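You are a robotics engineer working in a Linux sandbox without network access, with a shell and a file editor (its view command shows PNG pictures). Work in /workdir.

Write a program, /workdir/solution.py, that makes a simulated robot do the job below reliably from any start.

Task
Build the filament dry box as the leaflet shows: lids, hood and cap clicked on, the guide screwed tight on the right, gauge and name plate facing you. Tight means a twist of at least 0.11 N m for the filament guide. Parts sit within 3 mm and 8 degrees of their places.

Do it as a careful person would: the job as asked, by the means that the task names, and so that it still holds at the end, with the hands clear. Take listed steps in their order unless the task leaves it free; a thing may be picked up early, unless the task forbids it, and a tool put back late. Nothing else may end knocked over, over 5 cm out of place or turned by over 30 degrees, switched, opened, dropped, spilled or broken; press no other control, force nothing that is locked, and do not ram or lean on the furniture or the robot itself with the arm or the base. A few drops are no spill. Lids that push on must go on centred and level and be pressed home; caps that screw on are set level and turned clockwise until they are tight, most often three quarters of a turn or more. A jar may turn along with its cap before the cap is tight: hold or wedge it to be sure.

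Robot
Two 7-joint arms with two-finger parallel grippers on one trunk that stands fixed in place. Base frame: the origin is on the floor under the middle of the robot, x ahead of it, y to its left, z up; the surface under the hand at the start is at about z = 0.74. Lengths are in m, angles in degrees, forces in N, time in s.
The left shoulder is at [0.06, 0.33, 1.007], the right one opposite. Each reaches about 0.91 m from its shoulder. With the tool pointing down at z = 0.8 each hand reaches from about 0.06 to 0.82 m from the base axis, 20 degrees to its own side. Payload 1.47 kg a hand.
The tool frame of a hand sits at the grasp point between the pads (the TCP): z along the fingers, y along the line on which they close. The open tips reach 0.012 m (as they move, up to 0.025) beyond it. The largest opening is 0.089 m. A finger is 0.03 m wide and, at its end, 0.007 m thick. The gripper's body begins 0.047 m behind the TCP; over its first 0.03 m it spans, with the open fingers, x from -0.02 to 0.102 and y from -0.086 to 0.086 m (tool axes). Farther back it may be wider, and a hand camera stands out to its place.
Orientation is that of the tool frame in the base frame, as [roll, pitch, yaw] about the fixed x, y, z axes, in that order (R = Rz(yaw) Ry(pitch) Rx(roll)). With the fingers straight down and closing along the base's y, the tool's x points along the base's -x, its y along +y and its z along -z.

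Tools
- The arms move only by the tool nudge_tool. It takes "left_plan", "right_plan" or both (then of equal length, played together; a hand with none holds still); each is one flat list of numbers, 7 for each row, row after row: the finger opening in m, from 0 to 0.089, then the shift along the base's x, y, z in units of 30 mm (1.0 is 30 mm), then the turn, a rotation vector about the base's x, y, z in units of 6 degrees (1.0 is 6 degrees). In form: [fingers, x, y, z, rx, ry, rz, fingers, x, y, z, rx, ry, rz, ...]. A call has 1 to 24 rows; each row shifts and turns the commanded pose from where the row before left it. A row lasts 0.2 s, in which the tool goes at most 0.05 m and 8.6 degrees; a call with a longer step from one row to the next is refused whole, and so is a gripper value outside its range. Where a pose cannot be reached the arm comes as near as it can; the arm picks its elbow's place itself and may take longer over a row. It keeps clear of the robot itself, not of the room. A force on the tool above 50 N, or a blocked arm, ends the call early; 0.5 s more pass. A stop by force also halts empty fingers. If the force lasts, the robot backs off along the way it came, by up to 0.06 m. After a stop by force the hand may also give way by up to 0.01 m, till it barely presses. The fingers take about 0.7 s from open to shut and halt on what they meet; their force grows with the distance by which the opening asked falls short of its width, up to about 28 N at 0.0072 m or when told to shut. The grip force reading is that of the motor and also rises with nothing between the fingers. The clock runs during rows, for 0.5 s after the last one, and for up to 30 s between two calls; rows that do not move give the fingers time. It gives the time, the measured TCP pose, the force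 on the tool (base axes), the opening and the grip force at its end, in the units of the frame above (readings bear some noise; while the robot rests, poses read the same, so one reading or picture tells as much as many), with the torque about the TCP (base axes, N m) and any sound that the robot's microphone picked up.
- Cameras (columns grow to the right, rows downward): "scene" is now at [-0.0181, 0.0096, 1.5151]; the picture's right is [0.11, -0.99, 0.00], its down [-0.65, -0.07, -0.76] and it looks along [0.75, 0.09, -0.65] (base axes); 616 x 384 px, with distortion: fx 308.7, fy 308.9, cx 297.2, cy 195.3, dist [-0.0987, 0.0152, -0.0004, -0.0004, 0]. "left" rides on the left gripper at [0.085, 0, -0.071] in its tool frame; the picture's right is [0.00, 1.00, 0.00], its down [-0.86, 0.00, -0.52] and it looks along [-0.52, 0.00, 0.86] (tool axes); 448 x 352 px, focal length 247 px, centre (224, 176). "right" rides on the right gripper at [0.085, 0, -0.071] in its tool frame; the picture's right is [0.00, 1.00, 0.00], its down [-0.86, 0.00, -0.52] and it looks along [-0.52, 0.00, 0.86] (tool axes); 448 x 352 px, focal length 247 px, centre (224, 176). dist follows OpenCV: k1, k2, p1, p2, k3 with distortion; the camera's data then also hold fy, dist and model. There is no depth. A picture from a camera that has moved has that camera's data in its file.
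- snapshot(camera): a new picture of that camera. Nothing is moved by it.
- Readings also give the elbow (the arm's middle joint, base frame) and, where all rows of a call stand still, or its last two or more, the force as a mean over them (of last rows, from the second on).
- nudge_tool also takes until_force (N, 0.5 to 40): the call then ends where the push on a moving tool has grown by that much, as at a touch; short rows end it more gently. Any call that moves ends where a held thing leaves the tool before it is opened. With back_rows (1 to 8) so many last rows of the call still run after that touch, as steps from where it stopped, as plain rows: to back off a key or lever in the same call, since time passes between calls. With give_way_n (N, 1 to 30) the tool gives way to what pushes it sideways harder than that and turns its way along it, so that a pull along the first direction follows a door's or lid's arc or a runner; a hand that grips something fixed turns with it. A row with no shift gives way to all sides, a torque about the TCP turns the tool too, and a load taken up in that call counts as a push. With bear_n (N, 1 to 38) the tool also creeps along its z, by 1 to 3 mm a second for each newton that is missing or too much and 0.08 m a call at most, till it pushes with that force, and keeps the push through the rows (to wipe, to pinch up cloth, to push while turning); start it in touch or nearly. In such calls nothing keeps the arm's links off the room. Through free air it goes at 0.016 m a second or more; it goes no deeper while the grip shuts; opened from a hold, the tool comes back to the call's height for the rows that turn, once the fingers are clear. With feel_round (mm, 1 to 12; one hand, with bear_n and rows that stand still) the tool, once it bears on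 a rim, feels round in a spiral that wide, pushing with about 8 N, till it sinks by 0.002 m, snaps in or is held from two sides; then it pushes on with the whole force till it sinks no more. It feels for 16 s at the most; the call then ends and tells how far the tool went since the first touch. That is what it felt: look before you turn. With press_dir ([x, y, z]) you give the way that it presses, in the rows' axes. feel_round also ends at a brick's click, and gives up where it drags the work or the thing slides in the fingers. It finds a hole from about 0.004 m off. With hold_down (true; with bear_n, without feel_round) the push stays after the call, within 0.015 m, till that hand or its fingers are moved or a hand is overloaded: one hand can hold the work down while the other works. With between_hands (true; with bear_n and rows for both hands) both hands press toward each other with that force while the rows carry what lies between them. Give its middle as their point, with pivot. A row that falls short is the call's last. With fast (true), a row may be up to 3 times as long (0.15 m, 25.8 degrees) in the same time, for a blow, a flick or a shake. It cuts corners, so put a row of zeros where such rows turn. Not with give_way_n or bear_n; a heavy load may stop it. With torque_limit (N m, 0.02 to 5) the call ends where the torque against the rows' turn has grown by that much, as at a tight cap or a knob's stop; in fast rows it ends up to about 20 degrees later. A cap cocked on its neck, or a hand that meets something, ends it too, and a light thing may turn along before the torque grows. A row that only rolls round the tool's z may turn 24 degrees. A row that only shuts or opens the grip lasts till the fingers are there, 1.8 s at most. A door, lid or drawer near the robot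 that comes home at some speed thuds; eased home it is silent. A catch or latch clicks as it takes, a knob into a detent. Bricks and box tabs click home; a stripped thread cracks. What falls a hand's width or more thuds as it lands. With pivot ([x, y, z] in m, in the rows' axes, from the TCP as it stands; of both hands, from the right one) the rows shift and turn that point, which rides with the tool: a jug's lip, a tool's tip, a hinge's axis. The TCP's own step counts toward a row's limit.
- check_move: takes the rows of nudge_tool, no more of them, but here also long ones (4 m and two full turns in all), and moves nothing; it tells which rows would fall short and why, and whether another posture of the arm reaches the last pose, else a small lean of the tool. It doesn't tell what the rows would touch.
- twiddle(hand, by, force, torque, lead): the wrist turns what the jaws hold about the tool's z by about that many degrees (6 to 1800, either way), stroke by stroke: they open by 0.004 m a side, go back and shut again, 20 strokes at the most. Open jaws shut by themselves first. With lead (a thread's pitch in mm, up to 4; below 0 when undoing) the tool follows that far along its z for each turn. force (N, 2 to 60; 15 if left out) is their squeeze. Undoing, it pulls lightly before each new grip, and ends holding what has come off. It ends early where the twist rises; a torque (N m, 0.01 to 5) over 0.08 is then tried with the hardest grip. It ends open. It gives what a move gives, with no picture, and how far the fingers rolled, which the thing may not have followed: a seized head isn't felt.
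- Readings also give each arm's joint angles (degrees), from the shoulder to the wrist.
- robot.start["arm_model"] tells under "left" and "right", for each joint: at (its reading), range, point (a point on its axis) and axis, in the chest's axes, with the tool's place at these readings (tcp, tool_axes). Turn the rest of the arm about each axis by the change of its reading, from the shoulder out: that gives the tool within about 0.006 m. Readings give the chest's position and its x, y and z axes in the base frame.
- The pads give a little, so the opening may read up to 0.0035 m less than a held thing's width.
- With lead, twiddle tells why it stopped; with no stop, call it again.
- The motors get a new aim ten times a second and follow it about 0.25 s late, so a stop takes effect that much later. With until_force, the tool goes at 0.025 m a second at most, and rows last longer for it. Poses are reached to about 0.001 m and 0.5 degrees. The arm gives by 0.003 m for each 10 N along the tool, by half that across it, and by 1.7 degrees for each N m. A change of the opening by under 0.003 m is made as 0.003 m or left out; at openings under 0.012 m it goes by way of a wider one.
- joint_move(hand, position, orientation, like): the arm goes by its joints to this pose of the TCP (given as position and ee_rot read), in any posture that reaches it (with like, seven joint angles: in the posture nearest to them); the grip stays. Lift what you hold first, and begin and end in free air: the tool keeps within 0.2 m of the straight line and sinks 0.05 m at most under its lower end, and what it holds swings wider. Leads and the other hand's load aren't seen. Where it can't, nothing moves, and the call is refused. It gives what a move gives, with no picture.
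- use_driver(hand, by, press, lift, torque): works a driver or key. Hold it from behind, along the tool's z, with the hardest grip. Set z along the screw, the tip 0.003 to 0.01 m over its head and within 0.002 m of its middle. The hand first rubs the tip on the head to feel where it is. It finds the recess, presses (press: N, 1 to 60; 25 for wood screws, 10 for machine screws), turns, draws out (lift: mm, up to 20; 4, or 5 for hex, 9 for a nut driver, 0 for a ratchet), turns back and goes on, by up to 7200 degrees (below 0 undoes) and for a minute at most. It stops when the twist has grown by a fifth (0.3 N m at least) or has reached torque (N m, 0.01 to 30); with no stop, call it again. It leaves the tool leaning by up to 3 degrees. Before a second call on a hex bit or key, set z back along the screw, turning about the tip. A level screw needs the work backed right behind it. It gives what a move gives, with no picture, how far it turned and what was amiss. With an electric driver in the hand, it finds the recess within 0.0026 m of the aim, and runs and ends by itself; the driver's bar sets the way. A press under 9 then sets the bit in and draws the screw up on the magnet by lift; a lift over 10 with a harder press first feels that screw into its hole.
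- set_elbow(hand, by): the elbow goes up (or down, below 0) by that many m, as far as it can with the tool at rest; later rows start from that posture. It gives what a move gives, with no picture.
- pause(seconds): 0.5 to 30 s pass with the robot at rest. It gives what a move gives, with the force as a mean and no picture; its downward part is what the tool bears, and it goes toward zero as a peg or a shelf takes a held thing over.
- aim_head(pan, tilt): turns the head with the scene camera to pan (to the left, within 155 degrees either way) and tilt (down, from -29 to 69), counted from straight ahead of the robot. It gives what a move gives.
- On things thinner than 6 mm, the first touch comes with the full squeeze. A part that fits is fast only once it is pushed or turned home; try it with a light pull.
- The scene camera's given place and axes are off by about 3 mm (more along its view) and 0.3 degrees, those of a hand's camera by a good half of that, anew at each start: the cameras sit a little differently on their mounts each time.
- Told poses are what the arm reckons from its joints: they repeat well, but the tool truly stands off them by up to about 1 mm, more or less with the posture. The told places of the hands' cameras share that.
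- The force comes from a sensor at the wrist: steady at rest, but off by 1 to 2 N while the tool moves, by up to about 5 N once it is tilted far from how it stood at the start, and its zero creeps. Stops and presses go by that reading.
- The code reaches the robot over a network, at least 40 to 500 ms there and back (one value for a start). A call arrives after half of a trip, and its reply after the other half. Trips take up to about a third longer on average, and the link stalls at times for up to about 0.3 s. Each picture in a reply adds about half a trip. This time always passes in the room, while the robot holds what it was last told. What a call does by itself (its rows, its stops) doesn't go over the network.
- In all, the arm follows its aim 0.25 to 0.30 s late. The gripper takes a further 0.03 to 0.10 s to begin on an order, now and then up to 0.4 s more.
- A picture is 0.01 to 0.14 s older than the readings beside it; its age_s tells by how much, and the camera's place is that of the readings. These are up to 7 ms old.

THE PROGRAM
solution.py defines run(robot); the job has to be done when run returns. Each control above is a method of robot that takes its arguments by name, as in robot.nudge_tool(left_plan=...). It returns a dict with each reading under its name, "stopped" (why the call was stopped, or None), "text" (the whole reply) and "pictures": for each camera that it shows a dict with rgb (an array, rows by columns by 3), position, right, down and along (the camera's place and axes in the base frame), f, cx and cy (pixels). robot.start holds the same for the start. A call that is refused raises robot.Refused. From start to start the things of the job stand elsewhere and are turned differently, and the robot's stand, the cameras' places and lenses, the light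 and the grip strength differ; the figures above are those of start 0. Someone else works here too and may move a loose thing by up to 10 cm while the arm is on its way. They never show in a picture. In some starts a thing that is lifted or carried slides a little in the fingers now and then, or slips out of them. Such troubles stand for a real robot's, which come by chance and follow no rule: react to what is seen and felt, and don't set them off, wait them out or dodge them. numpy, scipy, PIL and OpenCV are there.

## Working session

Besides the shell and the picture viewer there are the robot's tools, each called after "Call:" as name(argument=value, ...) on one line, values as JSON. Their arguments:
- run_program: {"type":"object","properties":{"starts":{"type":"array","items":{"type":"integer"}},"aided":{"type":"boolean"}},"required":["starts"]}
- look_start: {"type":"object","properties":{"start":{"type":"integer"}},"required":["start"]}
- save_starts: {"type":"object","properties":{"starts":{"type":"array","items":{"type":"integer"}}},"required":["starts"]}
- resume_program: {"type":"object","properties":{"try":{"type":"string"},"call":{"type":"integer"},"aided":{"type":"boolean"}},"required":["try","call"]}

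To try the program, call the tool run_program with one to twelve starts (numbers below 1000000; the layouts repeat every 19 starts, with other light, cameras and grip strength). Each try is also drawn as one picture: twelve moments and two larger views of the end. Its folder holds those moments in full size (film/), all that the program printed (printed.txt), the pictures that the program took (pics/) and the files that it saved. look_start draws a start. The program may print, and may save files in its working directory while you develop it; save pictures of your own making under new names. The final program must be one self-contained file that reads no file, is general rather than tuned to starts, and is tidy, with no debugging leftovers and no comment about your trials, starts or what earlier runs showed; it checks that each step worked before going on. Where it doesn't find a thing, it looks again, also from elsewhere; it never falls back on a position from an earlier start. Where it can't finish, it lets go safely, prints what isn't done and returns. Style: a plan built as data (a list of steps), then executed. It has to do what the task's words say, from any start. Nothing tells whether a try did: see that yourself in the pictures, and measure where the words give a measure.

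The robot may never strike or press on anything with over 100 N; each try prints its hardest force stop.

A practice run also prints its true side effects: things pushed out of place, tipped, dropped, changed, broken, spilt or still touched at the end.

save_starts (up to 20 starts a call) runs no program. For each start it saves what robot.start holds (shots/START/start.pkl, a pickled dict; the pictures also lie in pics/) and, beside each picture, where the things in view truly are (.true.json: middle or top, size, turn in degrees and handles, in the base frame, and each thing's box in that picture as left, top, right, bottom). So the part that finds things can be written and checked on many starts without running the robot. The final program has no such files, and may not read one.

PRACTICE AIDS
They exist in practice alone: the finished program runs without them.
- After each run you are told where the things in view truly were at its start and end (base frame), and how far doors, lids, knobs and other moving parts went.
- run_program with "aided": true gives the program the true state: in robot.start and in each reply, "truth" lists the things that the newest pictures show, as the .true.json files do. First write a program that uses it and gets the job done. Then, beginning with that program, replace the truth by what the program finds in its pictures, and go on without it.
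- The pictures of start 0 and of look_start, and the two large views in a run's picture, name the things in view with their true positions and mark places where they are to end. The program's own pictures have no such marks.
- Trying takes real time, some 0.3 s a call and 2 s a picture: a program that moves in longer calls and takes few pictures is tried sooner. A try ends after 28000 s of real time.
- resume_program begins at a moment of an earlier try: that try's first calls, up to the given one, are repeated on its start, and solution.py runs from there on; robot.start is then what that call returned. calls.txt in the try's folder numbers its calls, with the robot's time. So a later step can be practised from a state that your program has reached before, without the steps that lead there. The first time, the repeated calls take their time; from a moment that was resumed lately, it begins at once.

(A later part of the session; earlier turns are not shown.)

```bash
cd /workdir; ls; wc -l src/*; ls runs | tail -15
```

```text
__pycache__
dev
pics
runs
shots
solution.py
src
start0
    87 src/a_geom.py
    78 src/b_kin.py
   157 src/c_shape.py
    45 src/d_models.py
   193 src/d_parts.py
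   172 src/e_view.py
   258 src/e_work.py
   244 src/f_plan.py
   163 src/g_arm.py
   523 src/j_job.py
    25 src/k_main.py
  1945 total
027_start94
028_start78
029_start78
030_start100
030_start101
030_start102
030_start105
030_start106
030_start107
030_start108
030_start112
030_start77
030_start80
030_start97
030_start98
```

```bash
cd /workdir; cat src/j_job.py src/k_main.py
```

```text
# ---------------------------------------------------------------- getting about and looking

INVENTORY = {FOOT: 1, SPOOL: 1, ROLLER: 2, RACK: 1, POT: 3, HOOD: 1, LID: 3, GUIDE: 1, CAP: 1, PLATE: 1, GAUGE: 1}
LOOKOUTS = ((0.58, 0.52), (0.76, 0.42), (0.76, 0.15), (0.50, 0.31), (0.53, 0.08))


class Bench:
    """What stands on the table, and the hands that go about over it and look at it."""

    def __init__(self, robot):
        self.robot, self.planner = robot, Planner(robot.start)
        state = dict(robot.start)
        self.arms = {hand: Arm(robot, hand, state, self.planner.arms[hand].shoulder) for hand in HANDS}
        self.things, self.holders, self.ground, self.surveys = [], [], None, 0

    @property
    def foot(self):
        return self.things[0]

    @property
    def base(self):
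        """The part by which the box is best seen: the foot, until the hood is on."""
        return [thing for thing in self.things if thing.seat is not None and thing.kind in (FOOT, HOOD)][-1]

    def bodies(self, *but):
        clutter = [(self.ground, frame())] if self.ground else []
        return self.holders + clutter + [thing.body for thing in self.things if thing not in but]

    def overhead(self, hand, tool, q, gap):
        """A pose above `tool`, clear of all that stands on the table, and the posture there."""
        top = max([apply(thing.T, thing.kind.shape.corners)[:, 2].max() for thing in self.things] + [TABLE + 0.13])
        rise = max(0.0, top + 0.11 - tool[2, 3])
        inward = unit((self.planner.arms[hand].shoulder - tool[:3, 3]) * [1, 1, 0])
        ways = itertools.product(np.arange(0, 0.3, 0.03), (0, 0.5, 1))
        for pull, righting in sorted(ways, key=lambda way: way[0] + 0.1 * way[1]):
            high = frame(inward * pull + Z * rise) @ about(tool[:3, 3], swing(tool[:3, 2], -Z), righting) @ tool
            path = [between(tool, high, share) for share in np.linspace(0.125, 1, 8)]
            found = self.planner.track(hand, q, path, self.bodies())
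            if found is not None and not any(hand_hits(T, gap, self.bodies()) for T in path):
                return high, found
        raise Trouble(f"no free way up for the {hand} hand")

    def rise(self, arm):
        high, _ = self.overhead(arm.hand, arm.pose, arm.q, arm.gap)
        if distance(high, arm.pose) > 0.005:
            arm.follow([high], 0.04, rest=0)

    def park(self, arm):
        pose = shift(0.38, 0.5 * self.planner.arms[arm.hand].side, 1.07) @ tool_axes(0, 10)
        if distance(arm.pose, pose) > 0.02:
            self.rise(arm)
            arm.jump(pose, self.planner.postures(arm.hand, pose[None])[0][0])

    def travel(self, hand, tool, q, opening):
        """Takes an empty hand to a pose, with the other one out of the way."""
        arm = self.arms[hand]
        for other in self.arms.values():
            if other is not arm:
                self.park(other)
        q = self.planner.arms[hand].solve(tool[None], q[None])[0][0]
        path = [between(arm.pose, tool, share) for share in np.linspace(0.1, 1, 10)]
        found = self.planner.track(hand, arm.q, path, self.bodies()) if distance(arm.pose, tool) < 0.3 else None
        if (found is None or np.abs(found - q).max() > 30
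                or any(hand_hits(T, gap, self.bodies(), 0.015) for T in path for gap in (arm.gap, opening))):
            high, q = self.overhead(hand, tool, q, opening)
            self.rise(arm)
            try:
                arm.jump(high, q)
            except Trouble:
                self.park(arm)
                arm.jump(high, q)
        arm.opening = opening
        arm.follow([tool], 0.035, rest=3)
        return arm

    def study(self, point, sights=(-Z,), hands=HANDS, spans=(0.17, 0.22)):
        """Takes a hand to where its camera looks at a point along about one of the lines of sight."""
        turns = [tool_axes(*angles) for angles in itertools.product(range(-150, 151, 15), range(-24, 91, 12))]
        tools, misses = [], []
        for R, span, pitch in itertools.product(turns, spans, (10, 0, 22)):
            aim = R @ MOUNT @ turn(X, pitch) @ shift(z=span)
            miss = min(angle_between(aim[:3, 2], sight) for sight in sights)
            if miss < 25:
                tools.append(frame(point - aim[:3, 3]) @ R)
                misses.append(miss / 15 + 5 * span + abs(pitch - 10) / 40)
        options = [(cost + miss + distance(self.arms[hand].pose, tool), hand, tool, q) for hand in hands if tools
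                   for tool, miss, q, cost in zip(tools, misses, *self.planner.postures(hand, np.array(tools)))]
        for cost, hand, tool, q in sorted(options, key=lambda option: option[0]):
            eye = (tool @ MOUNT)[:3, 3]
            near = [point + 0.035 * unit(eye - point)]
            if np.isfinite(cost) and not (
                    hand_hits(tool, OPEN, self.bodies(), 0.015) or self.planner.arm_hits(hand, q, self.bodies())
                    or any(shape.hides(T, eye, near, 0.005)[0] for shape, T in self.bodies())):
                return self.travel(hand, tool, q, OPEN)
        raise NoWay("no hand can get a look there")

    def survey(self):
        """Looks over the whole table, each time from somewhat different places."""
        aside, sights = (0.0, 0.04, -0.03)[self.surveys % 3], []
        self.surveys += 1
        for hand, arm in self.arms.items():
            tools = np.array([shift(x + abs(aside) - 0.036, (y + aside) * self.planner.arms[hand].side, 1.04)
                              @ tool_axes(0, 31) for x, y in LOOKOUTS])
            views = [self.travel(hand, tool, q, OPEN).look()
                     for tool, q, cost in zip(tools, *self.planner.postures(hand, tools)) if np.isfinite(cost)]
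            views = arm.calibrate(views) if arm.table is None else views
            sights += [Patches(view, arm.table) for view in views]
        self.park(arm)
        scene = View(self.robot.snapshot(camera="scene")["pictures"]["scene"])
        self.take_stock(sights + [Patches(scene, table_colour([scene]))])
        if len(self.things) < sum(INVENTORY.values()) and self.surveys < 3:
            raise Trouble("not all parts are to be seen")

    def take_stock(self, sights):
        """Finds the box and all loose parts.

        What turns up in a new place may lie anyhow; what is out of sight is taken to be where it was last seen.
        """
        known, self.ground = self.things, Ground(sights)
        self.things = [thing for thing in known if thing.seat is not None]
        if known:
            self.check_box(sights)
        for sight, holder in itertools.product(sights, self.holders):
            sight.claim(*holder)
        for kind, count in INVENTORY.items():
            if self.things:
                self.ground.shut_out_furniture(sights)
            count -= sum(thing.kind is kind for thing in self.things)
            earlier = [thing for thing in known if thing.kind is kind and thing.sure and thing not in self.things]
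            search = Search(sights, kind, self.ground, self.bodies(), bool(known and kind.grasps))
            found = [Thing(kind, T, sure=not known) for T in search.best(count)]
            found = [next((old for old in earlier if np.hypot(*(old.centre - new.centre)[:2]) < 0.007), new) for new in found]
            self.things += (found + [thing for thing in earlier if thing not in found])[:count]
            if not self.things:
                raise Trouble("the foot is nowhere to be seen")
        self.foot.seat = (0, 0, 0)
        self.holders = self.holders if known else [(SPOOL_HOLDER, thing.T) for thing in self.things if thing.kind is SPOOL]
        self.ground.add_clutter(sights, [thing.body for thing in self.things] + self.holders)

    def check_box(self, sights):
        """Follows the box if it has been shifted, and gives up the parts that have left their seats."""
        base, near = self.base, nearest_sights(sights, self.base.centre)
        built = Shape([solid.placed(inverse(base.T) @ thing.T) for thing in self.things for solid in thing.kind.shape.coloured])
        tries = [climb(near, built, shift(x, y) @ base.T, [X, Y], [Z]) for x in (0, -0.06, 0.06) for y in (0, -0.06, 0.06)]
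        self.move_box(max(tries, key=lambda found: found[0])[1])
        self.move_box(Fitter([sight.view for sight in near[:2]], base.kind.shape, base.T,
                             [slide(X, 0.014), slide(Y, 0.014), swivel(Z, 8)], others=self.bodies(base)).best().T)
        for thing in sorted(self.things, key=lambda thing: -thing.centre[2]):
            covered = any(shape.hides(T, thing.centre + Z, [thing.centre], 0)[0] for shape, T in self.bodies(thing))
            if thing.fast or thing is self.foot or covered or likeness(nearest_sights(sights, thing.centre), *thing.body) > 0.2:
                for sight in sights:
                    sight.claim(*thing.body)
            else:
                self.things.remove(thing)
                thing.sure = False

    def move_box(self, T):
        """Takes all that is built in along, as the base comes to lie at T."""
        move = T @ np.linalg.inv(self.base.T)
        for thing in self.things:
            if thing.seat is not None:
                thing.T = move @ thing.T

    def sight(self, thing, arm, view):
        """A view sorted into colours, in which all other things have claimed their pixels."""
        sight = Patches(view, arm.table)
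        for other in self.things:
            if other is not thing:
                sight.claim(*other.body)
        return sight

    def locate(self, thing, arm, view, reach=0.012):
        """The pose of a thing in a close view; it may lie `reach` aside."""
        wide = [slide(X, reach), slide(Y, reach)] + [swivel(Z, 700 * reach)] * (not thing.kind.stands_round(thing.T))
        fit = Fitter([view], thing.kind.shape, thing.T, wide, others=self.bodies(thing)).best()
        if thing.kind in (FOOT, HOOD):
            found = fit.score > 0.42
        else:
            found = fit.score > 0.2 and likeness([self.sight(thing, arm, view)], thing.kind.shape, fit.T) > 0.2
        if fit.share < 0.1 or not found:
            thing.sure = False
            raise Trouble(f"the {thing.kind.name} is not where it was")
        return fit.T

    def locate_box(self, arm, view):
        self.move_box(self.locate(self.base, arm, view, 0.005))

    def locate_held(self, thing, arm, view, grip):
        """The frame of a held thing in the tool's. It is taken to have slid only if that fits clearly better."""
        tool, shape, sight = arm.pose, thing.kind.shape, self.sight(thing, arm, view)
        x, y, z = tool[:3, :3].T
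        rocking = [swivel(x, 1), swivel(z, 1)]
        still = Fitter([view], shape, tool @ grip, [slide(axis, 0.0012) for axis in (x, y, z)], rocking + [swivel(y, 1)])
        slid = Fitter([view], shape, tool @ grip, [slide(x, 0.007), slide(z, 0.007), swivel(y, 10)], rocking + [slide(y, 0.0008)])
        fits = [(odds * fit.score * likeness([sight], shape, fit.T), fit.T) for odds, fit in ((1.25, still.best()), (1, slid.best()))]
        thing.T = max(fits, key=lambda fit: fit[0])[1]
        return inverse(tool) @ thing.T

    def examine(self, thing):
        """Looks closely at a small part that has been upset, from several sides, to learn how it lies."""
        sights = []
        for way in (-Z, Y - Z, X - Z, -Y - Z):
            with contextlib.suppress(NoWay):
                arm = self.study(thing.centre, [way])
                sights.append(self.sight(thing, arm, arm.look()))
        T = next(Search(sights, thing.kind, self.ground, self.bodies(thing), True).best(1), None) if sights else None
        if T is None:
            raise Trouble(f"the {thing.kind.name} is not to be made out")
        thing.T, thing.sure, thing.faced = T, True, thing.kind not in MARKED

    def read_face(self, thing, sides=(-1, 1)):
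        """Looks at a broad face of the gauge or the plate, whose front has marks on its upper half."""
        shape, normal = thing.kind.shape, thing.T[:3, 0]
        arm = self.study(thing.centre, [-side * normal - 0.8 * Z for side in sides if side * normal[2] > -0.6])
        view = arm.look()
        thing.T = self.locate(thing, arm, view, 0.008)
        side, ticks = np.sign((view.eye - thing.centre) @ normal), np.linspace(-1, 1, 40)
        half = shape.high - shape.middle - [0, 0.002, 0.002]
        face = apply(thing.T, shape.middle + half * [(side, side * y, -z) for z in ticks for y in ticks])
        shades = view.colours(view.project(face).reshape(40, 40, 2)).mean(axis=2)
        marks = (shades < 0.8 * ndimage.grey_closing(shades, (9, 9))) & view.shows(face, self.bodies(thing)).reshape(40, 40)
        thing.faced = marks.mean() > 0.03
        if thing.faced:
            quarters = np.argmax([np.rot90(marks, k)[4:22].sum() for k in range(4)])
            thing.T = thing.T @ about(shape.middle, side * X, -90 * quarters)
        if thing.faced != (side < 0):
            thing.T = thing.T @ turn(Z, 180)


# ---------------------------------------------------------------- handling

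class Job(Bench):
    """The actions of the plan."""

    def seated(self, step):
        return next((thing for thing in self.things if thing.seat == step.seat and thing.kind is step.kind), None)

    def seat_of(self, step):
        """Where a part comes to rest in its seat, before it is made fast."""
        return self.foot.T @ mm(*step.seat) @ mm(z=step.kind.proud)

    def fits(self, thing, T, room=0.015):
        """Whether a thing has room in this pose, well away from the table's edge."""
        points = apply(T, thing.kind.points[::5])
        round_about = apply(T, thing.kind.shape.middle) + 0.06 * np.array([X, -X, Y, -Y])
        return self.ground.is_open(np.vstack([points, round_about])).all() and not crowded(points, room, self.bodies(thing))

    def spots(self, thing, rests, room):
        """For each free place on the table near a thing, nearest first, its poses there in these rests."""
        places = np.array(list(itertools.product(np.arange(0.45, 0.81, 0.05), np.arange(-0.55, 0.56, 0.05))))
        away = np.linalg.norm(places - thing.centre[:2], axis=1)
        ways = [turn(Z, yaw) @ rest for rest in rests for yaw in range(0, 360, 360 if thing.kind.stands_round(rest) else 30)]
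        for place in places[np.argsort(away)[:(away < 0.35).sum()]]:
            poses = [shift(*place) @ T for T in ways if self.fits(thing, shift(*place) @ T, room)]
            if poses:
                yield poses

    def plan(self, thing, goal, bodies):
        """The next transfer: straight to the goal, by way of another place, a slide, or turning the part over."""
        kind = thing.kind
        route = functools.partial(self.planner.route, kind, thing.T, goal, bodies)
        transfer = route()
        if not transfer:
            spots = sum(self.spots(thing, kind.rests[:1], 0.015), [])
            transfer = route(spots)
        if not transfer and kind.hauls:
            transfer = self.planner.haul(kind, thing.T, goal, bodies, spots, lambda T: self.fits(thing, T))
        if not transfer and kind.spare:
            rests = kind.rests[:2] if kind.axis is not None else kind.rests + [T @ turn(Z, 180) for T in kind.rests[1:]]
            transfer = route(sum(itertools.islice(self.spots(thing, rests, 0.05), 0, 18, 3), []), kind.spare)
        return transfer

    def approach(self, thing, goal):
        """Brings a hand over a thing for the next leg of its way to the goal."""
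        seen_by = None
        for _ in range(5):
            transfer = self.plan(thing, goal, self.bodies(thing))
            if not transfer:
                raise NoWay(f"no way to bring the {thing.kind.name} to its place")
            hold, opening, way = transfer.pick
            arm, hover = self.arms[hold.hand], frame(way * HOVER) @ hold.tool
            if seen_by is arm and distance(arm.pose, hover) < 0.03 and np.linalg.norm(twist_between(arm.pose, hover)) < 20:
                return arm, transfer
            if thing.kind.large and transfer.goal is goal and seen_by is not arm:
                self.locate_box(arm, self.study(self.foot.centre + 0.12 * Z, hands=[hold.hand]).look())
            seen_by = self.travel(hold.hand, hover, hold.q, opening)
            thing.T = self.locate(thing, arm, arm.look())
        raise Trouble(f"the {thing.kind.name} does not stay in one place")

    def grip(self, thing, arm, access):
        """Comes down on a thing, looks once more and shuts the fingers. Gives its frame in the tool's."""
        hold, arm.opening, way = access
        grip, before, thing.sure = inverse(hold.tool) @ thing.T, thing.centre, False
        arm.follow([frame(way * HOVER) @ hold.tool], 0.015, rest=3)
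        if arm.follow([frame(way * 0.004) @ hold.tool], 0.005, until_force=5):
            raise Trouble(f"the hand met something on its way to the {thing.kind.name}")
        thing.T = self.locate(thing, arm, arm.look(), 0.004)
        arm.settle(frame((thing.centre - before) * [1, 1, 0]) @ hold.tool)
        arm.fingers(hold.grasp.width - 0.012)
        if not arm.holds(hold.grasp.width):
            raise Trouble(f"the grip on the {thing.kind.name} failed")
        return grip

    def put(self, thing, arm, transfer, grip, step):
        """Carries a gripped thing to the end of the transfer, which is the step's seat if one is given."""
        kind, grasp = thing.kind, transfer.pick.hold.grasp
        path = self.planner.carry(arm.hand, arm.q, arm.pose, transfer.place.hold.tool, kind, grip,
                                  grasp.width, self.bodies(thing))
        if path is None:
            raise Trouble(f"no free way for the {kind.name}")
        arm.follow(path, 0.025, rest=3)
        for _ in range(4):
            if not arm.holds(grasp.width):
                raise Trouble(f"the {kind.name} slipped out")
            view = arm.look()
            grip = self.locate_held(thing, arm, view, grip)
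            if step and not kind.large:
                self.locate_box(arm, view)
            goal = nearest_alike(kind, self.seat_of(step) if step else transfer.goal, thing.T)
            above = shift(z=thing.T[2, 3] - goal[2, 3]) @ goal
            arm.settle(above @ inverse(grip))
            if distance(above, thing.T) < 0.004 and np.linalg.norm(twist_between(above, thing.T)) < 3:
                left = arm.lower((arm.pose @ grip)[2, 3] - goal[2, 3], wiggle=bool(step))
                if left < 0.003 if step else -0.0032 < left < 0.008:
                    thing.T = shift(z=goal[2, 3] - (arm.pose @ grip)[2, 3]) @ arm.pose @ grip
                    return
                arm.follow([shift(z=0.012) @ arm.pose], 0.006)
        raise Trouble(f"the {kind.name} does not go into its place")

    def deliver(self, thing, arm, transfer, grip, step):
        """Puts a thing down as planned or, failing that, back where it was."""
        back = Transfer(transfer.place, transfer.pick, thing.T)
        try:
            self.put(thing, arm, transfer, grip, step)
        except Trouble:
            if arm.holds(transfer.pick.hold.grasp.width):
                self.put(thing, arm, back, grip, None)
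                self.let_go(arm, back.place)
            raise

    def let_go(self, arm, access):
        arm.fingers(access.opening)
        arm.follow([frame(access.way * HOVER) @ arm.pose], 0.015)

    def move(self, thing, goal, step=None):
        """Takes a thing one leg of its way to the goal, the step's seat if one is given. Gives the arm once there."""
        arm, transfer = self.approach(thing, goal)
        grip, up = self.grip(thing, arm, transfer.pick), thing.T[2, :3]
        if any(transfer.pick.hold.grasp is haul for haul in thing.kind.hauls):
            arm.follow([between(thing.T, transfer.goal, share) @ inverse(grip) for share in np.linspace(0.1, 1, 10)], 0.012)
            thing.T = frame(Z * (thing.T - arm.pose @ grip)[2, 3]) @ arm.pose @ grip
        else:
            self.deliver(thing, arm, transfer, grip, step if transfer.goal is goal else None)
        self.let_go(arm, transfer.place)
        thing.T, thing.sure = thing.kind.levelled(thing.T), angle_between(up, thing.T[2, :3]) < 30
        return arm if transfer.goal is goal else None

    def bring(self, thing, step):
        """Brings a part to the step's seat, by way of other places if need be."""
        for _ in range(7):
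            if not (thing.sure or thing.kind.large):
                self.examine(thing)
            if not thing.faced:
                self.read_face(thing)
            arm = self.move(thing, self.seat_of(step), step)
            if arm:
                return self.confirm(thing, arm, step)
        raise Trouble(f"the {thing.kind.name} does not get to its place")

    def clear_way(self, thing, goal):
        """Puts aside a loose part that keeps the hands from another."""
        others = [other for other in self.things if other.seat is None and other.kind.grasps and other is not thing]
        for other in sorted(others, key=lambda other: distance(other.T, thing.T))[:3]:
            if self.plan(thing, goal, self.bodies(thing, other)):
                for T in itertools.chain(*self.spots(other, other.kind.rests[:1], 0.06)):
                    if distance(T, thing.T) > 0.18 and self.planner.route(other.kind, other.T, T, self.bodies(other)):
                        return self.move(other, T)
        raise Trouble(f"no way to bring the {thing.kind.name} to its place")

    def place(self, step):
        """Seats the nearest loose part of the kind that there is a way for, or else makes way for one."""
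        loose = [thing for thing in self.things if thing.kind is step.kind and thing.seat is None]
        if not loose:
            raise Trouble(f"no {step.kind.name} is to be seen")
        loose.sort(key=lambda thing: (thing.sure, distance(thing.T, self.seat_of(step))))
        for thing in loose:
            with contextlib.suppress(NoWay):
                return self.bring(thing, step)
        return self.clear_way(loose[0], self.seat_of(step))

    def confirm(self, thing, arm, step):
        """Makes sure that a part sits in its seat, the right way round."""
        view = arm.look()
        if thing.kind is not HOOD:
            self.locate_box(arm, view)
        thing.T = nearest_alike(thing.kind, self.seat_of(step), thing.T)
        thing.T, thing.sure = self.locate(thing, arm, view, 0.004), False
        if distance(thing.T, self.seat_of(step)) > 0.004:
            raise Trouble(f"the {thing.kind.name} does not sit right")
        if not thing.faced:
            self.read_face(thing, sides=[-1])
        thing.sure = True
        if thing.kind not in MARKED or np.linalg.norm(twist_between(thing.T, self.seat_of(step))) < 20:
            thing.seat = step.seat

    def reach(self, thing, grasps, price=lambda hold: 0.0):
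        """Brings a hand over a thing that is to stay where it is, and looks at it from there."""
        holds = sum(self.planner.holds(Kind(thing.kind.name, thing.kind.shape), [thing.T @ S for S in ROUND], grasps), [])
        holds.sort(key=lambda hold: hold.cost + np.abs(hold.q - self.arms[hold.hand].q).max() / 100)
        found = (self.planner.access(hold, thing.body, self.bodies(thing), PLACE_MARGINS) for hold in holds)
        found = list(itertools.islice(filter(None, found), 12))
        if not found:
            raise Trouble(f"no hand gets at the {thing.kind.name}")
        hold, opening, way = min(found, key=lambda access: price(access.hold))
        arm, before = self.travel(hold.hand, frame(way * HOVER) @ hold.tool, hold.q, 0.045), thing.centre
        thing.T = self.locate(thing, arm, arm.look(), 0.004)
        return arm, Access(hold._replace(tool=frame(thing.centre - before) @ hold.tool), opening, way)

    def sink(self, thing, depth):
        """Takes a part to have gone deeper into its seat, as far as that goes."""
        thing.T = shift(z=-min(depth, thing.T[2, 3] - apply(self.foot.T, np.divide(thing.seat, 1000))[2])) @ thing.T

    def made_fast(self, thing):
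        self.sink(thing, np.inf)
        thing.fast = True

    def click(self, step):
        """Presses a part home with the shut finger tips. One that is silent twice under the full force is home already."""
        thing = self.seated(step)
        arm, (hold, _, way) = self.reach(thing, presses(thing.kind.shape.high[2] * 1000))
        arm.fingers(0.0)
        arm.follow([frame(way * HOVER) @ hold.tool, frame(way * 0.004) @ hold.tool], 0.012)
        arm.settle(hold.tool)
        snaps = arm.snaps
        firm = arm.press(0.016, 42)
        arm.follow([frame(way * HOVER) @ arm.pose], 0.02)
        home, thing.pressed = arm.snaps > snaps or (firm and thing.pressed), firm or arm.snaps > snaps
        if not home:
            raise Trouble(f"the {thing.kind.name} did not click")
        self.made_fast(thing)

    def sweep(self, thing, hold):
        """The angles, from counter-clockwise to clockwise, to which an open hand can swing round a thing."""
        angles, bodies = [0], self.bodies(thing)
        for sense in (1, -1):
            q = hold.q
            for angle in sense * np.arange(8, 49, 8):
                tool = about(thing.centre, Z, angle) @ hold.tool
                q = self.planner.track(hold.hand, q, [tool], bodies, AT_EASE)
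                if q is None or hand_hits(tool, hold.grasp.width + 0.02, bodies):
                    break
                angles.append(angle)
        return max(angles), min(angles)

    def screw(self, step):
        """Turns a part clockwise, stroke by stroke, until it is tight. A hood that pops meanwhile is no longer fast."""
        thing = self.seated(step)
        arm, access = self.reach(thing, thing.kind.grasps, lambda hold: hold.cost - np.ptp(self.sweep(thing, hold)) / 30)
        hold, width = access.hold, access.hold.grasp.width
        first, last = self.sweep(thing, hold)
        offset = frame(-thing.centre) @ hold.tool
        arm.opening, pops = width + 0.02, arm.pops
        arm.follow([frame(access.way * HOVER) @ hold.tool, hold.tool], 0.008)
        for _ in range(1800 // max(first - last, 30)):
            arm.swing(thing.centre, first - twist_between(offset, arm.pose)[2])
            thing.T = self.locate(thing, arm, arm.look(), 0.003)
            arm.settle(frame(thing.centre) @ turn(Z, first) @ offset)
            tight = arm.tighten(thing.centre, first - last, width)
            arm.fingers(width + 0.02)
            self.sink(thing, PITCH * (first - last) / 360)
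            self.base.fast &= arm.pops == pops
            if tight:
                self.made_fast(thing)
                arm.follow([shift(z=0.04) @ arm.pose], 0.015)
                return self.locate_box(arm, arm.look())
        raise Trouble(f"the {thing.kind.name} does not get tight")

    def back_off(self):
        """Frees the hands; what one of them still holds is set down first."""
        for arm in self.arms.values():
            if arm.reading("finger_force") > 8:
                if arm.gap > 0.005:
                    arm.follow([shift(z=TABLE - arm.pose[2, 3]) @ arm.pose], 0.005, until_force=3)
                arm.fingers(arm.gap + 0.01)
            if arm.pose[2, 3] < 1.0:
                ways = [[frame(way * d) @ arm.pose for d in np.linspace(0.01, HOVER, 6)] for way in (Z, -arm.pose[:3, 2])]
                arm.follow(min(ways, key=lambda way: sum(hand_hits(T, arm.gap, self.bodies()) for T in way))[-1:], 0.01)

    def left(self, plan):
        """The steps that are not done."""
        return [step for step in plan if not self.seated(step) or (step.action != "place" and not self.seated(step).fast)]

    def carry_out(self, plan):
        """Works through the plan, looking over the table afresh after any trouble, and takes the hands away."""
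        tries, in_doubt = collections.Counter(), True
        while self.left(plan) and tries[self.left(plan)[0]] < PATIENCE:
            tries[self.left(plan)[0]] += 1
            try:
                if in_doubt:
                    self.back_off()
                    self.survey()
                step = self.left(plan)[0]
                getattr(self, step.action)(step)
                self.planner.whim, in_doubt = 0.0, False
            except Trouble as trouble:
                print(f"{trouble}; looking again")
                self.planner.whim, in_doubt = self.planner.whim + 0.15, True
        with contextlib.suppress(Trouble):
            self.back_off()
            for arm in self.arms.values():
                self.park(arm)


def nearest_alike(kind, goal, T):
    """Of all poses in which a part lies as in `goal`, the one nearest to T."""
    if kind.axis is None:
        return goal
    now, wanted = T[:3, :3] @ kind.axis, goal[:3, :3] @ kind.axis
    if kind.axis is X and now @ wanted < 0:
        wanted = -wanted
    return frame(goal[:3, 3], (turn(swing(now, wanted), 1) @ T)[:3, :3])


# ---------------------------------------------------------------- the plan

Step = collections.namedtuple("Step", "action kind seat")
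PATIENCE = 7

PLAN = [
    *(Step("place", ROLLER, (0, y, 27)) for y in (34, -34)),
    *(Step("place", POT, (x, y, 10)) for x, y in RINGS),
    *(Step(action, LID, (x, y, 43.3)) for x, y in RINGS for action in ("place", "click")),
    Step("place", GAUGE, (-26, -75, 10)),
    Step("place", PLATE, (-65.8, 0, 9.5)),
    Step("place", SPOOL, (0, 0, 87)),
    *(Step(action, HOOD, (0, 0, 10)) for action in ("place", "click")),
    *(Step(action, GUIDE, (0, -71.8, 162.3)) for action in ("place", "screw")),
    *(Step(action, CAP, (0, -71.8, 183.9)) for action in ("place", "click")),
]


def run(robot):
    job = Job(robot)
    job.carry_out(PLAN)
    for step in job.left(PLAN):
        print(f"not done: {step.action} the {step.kind.name}")
```

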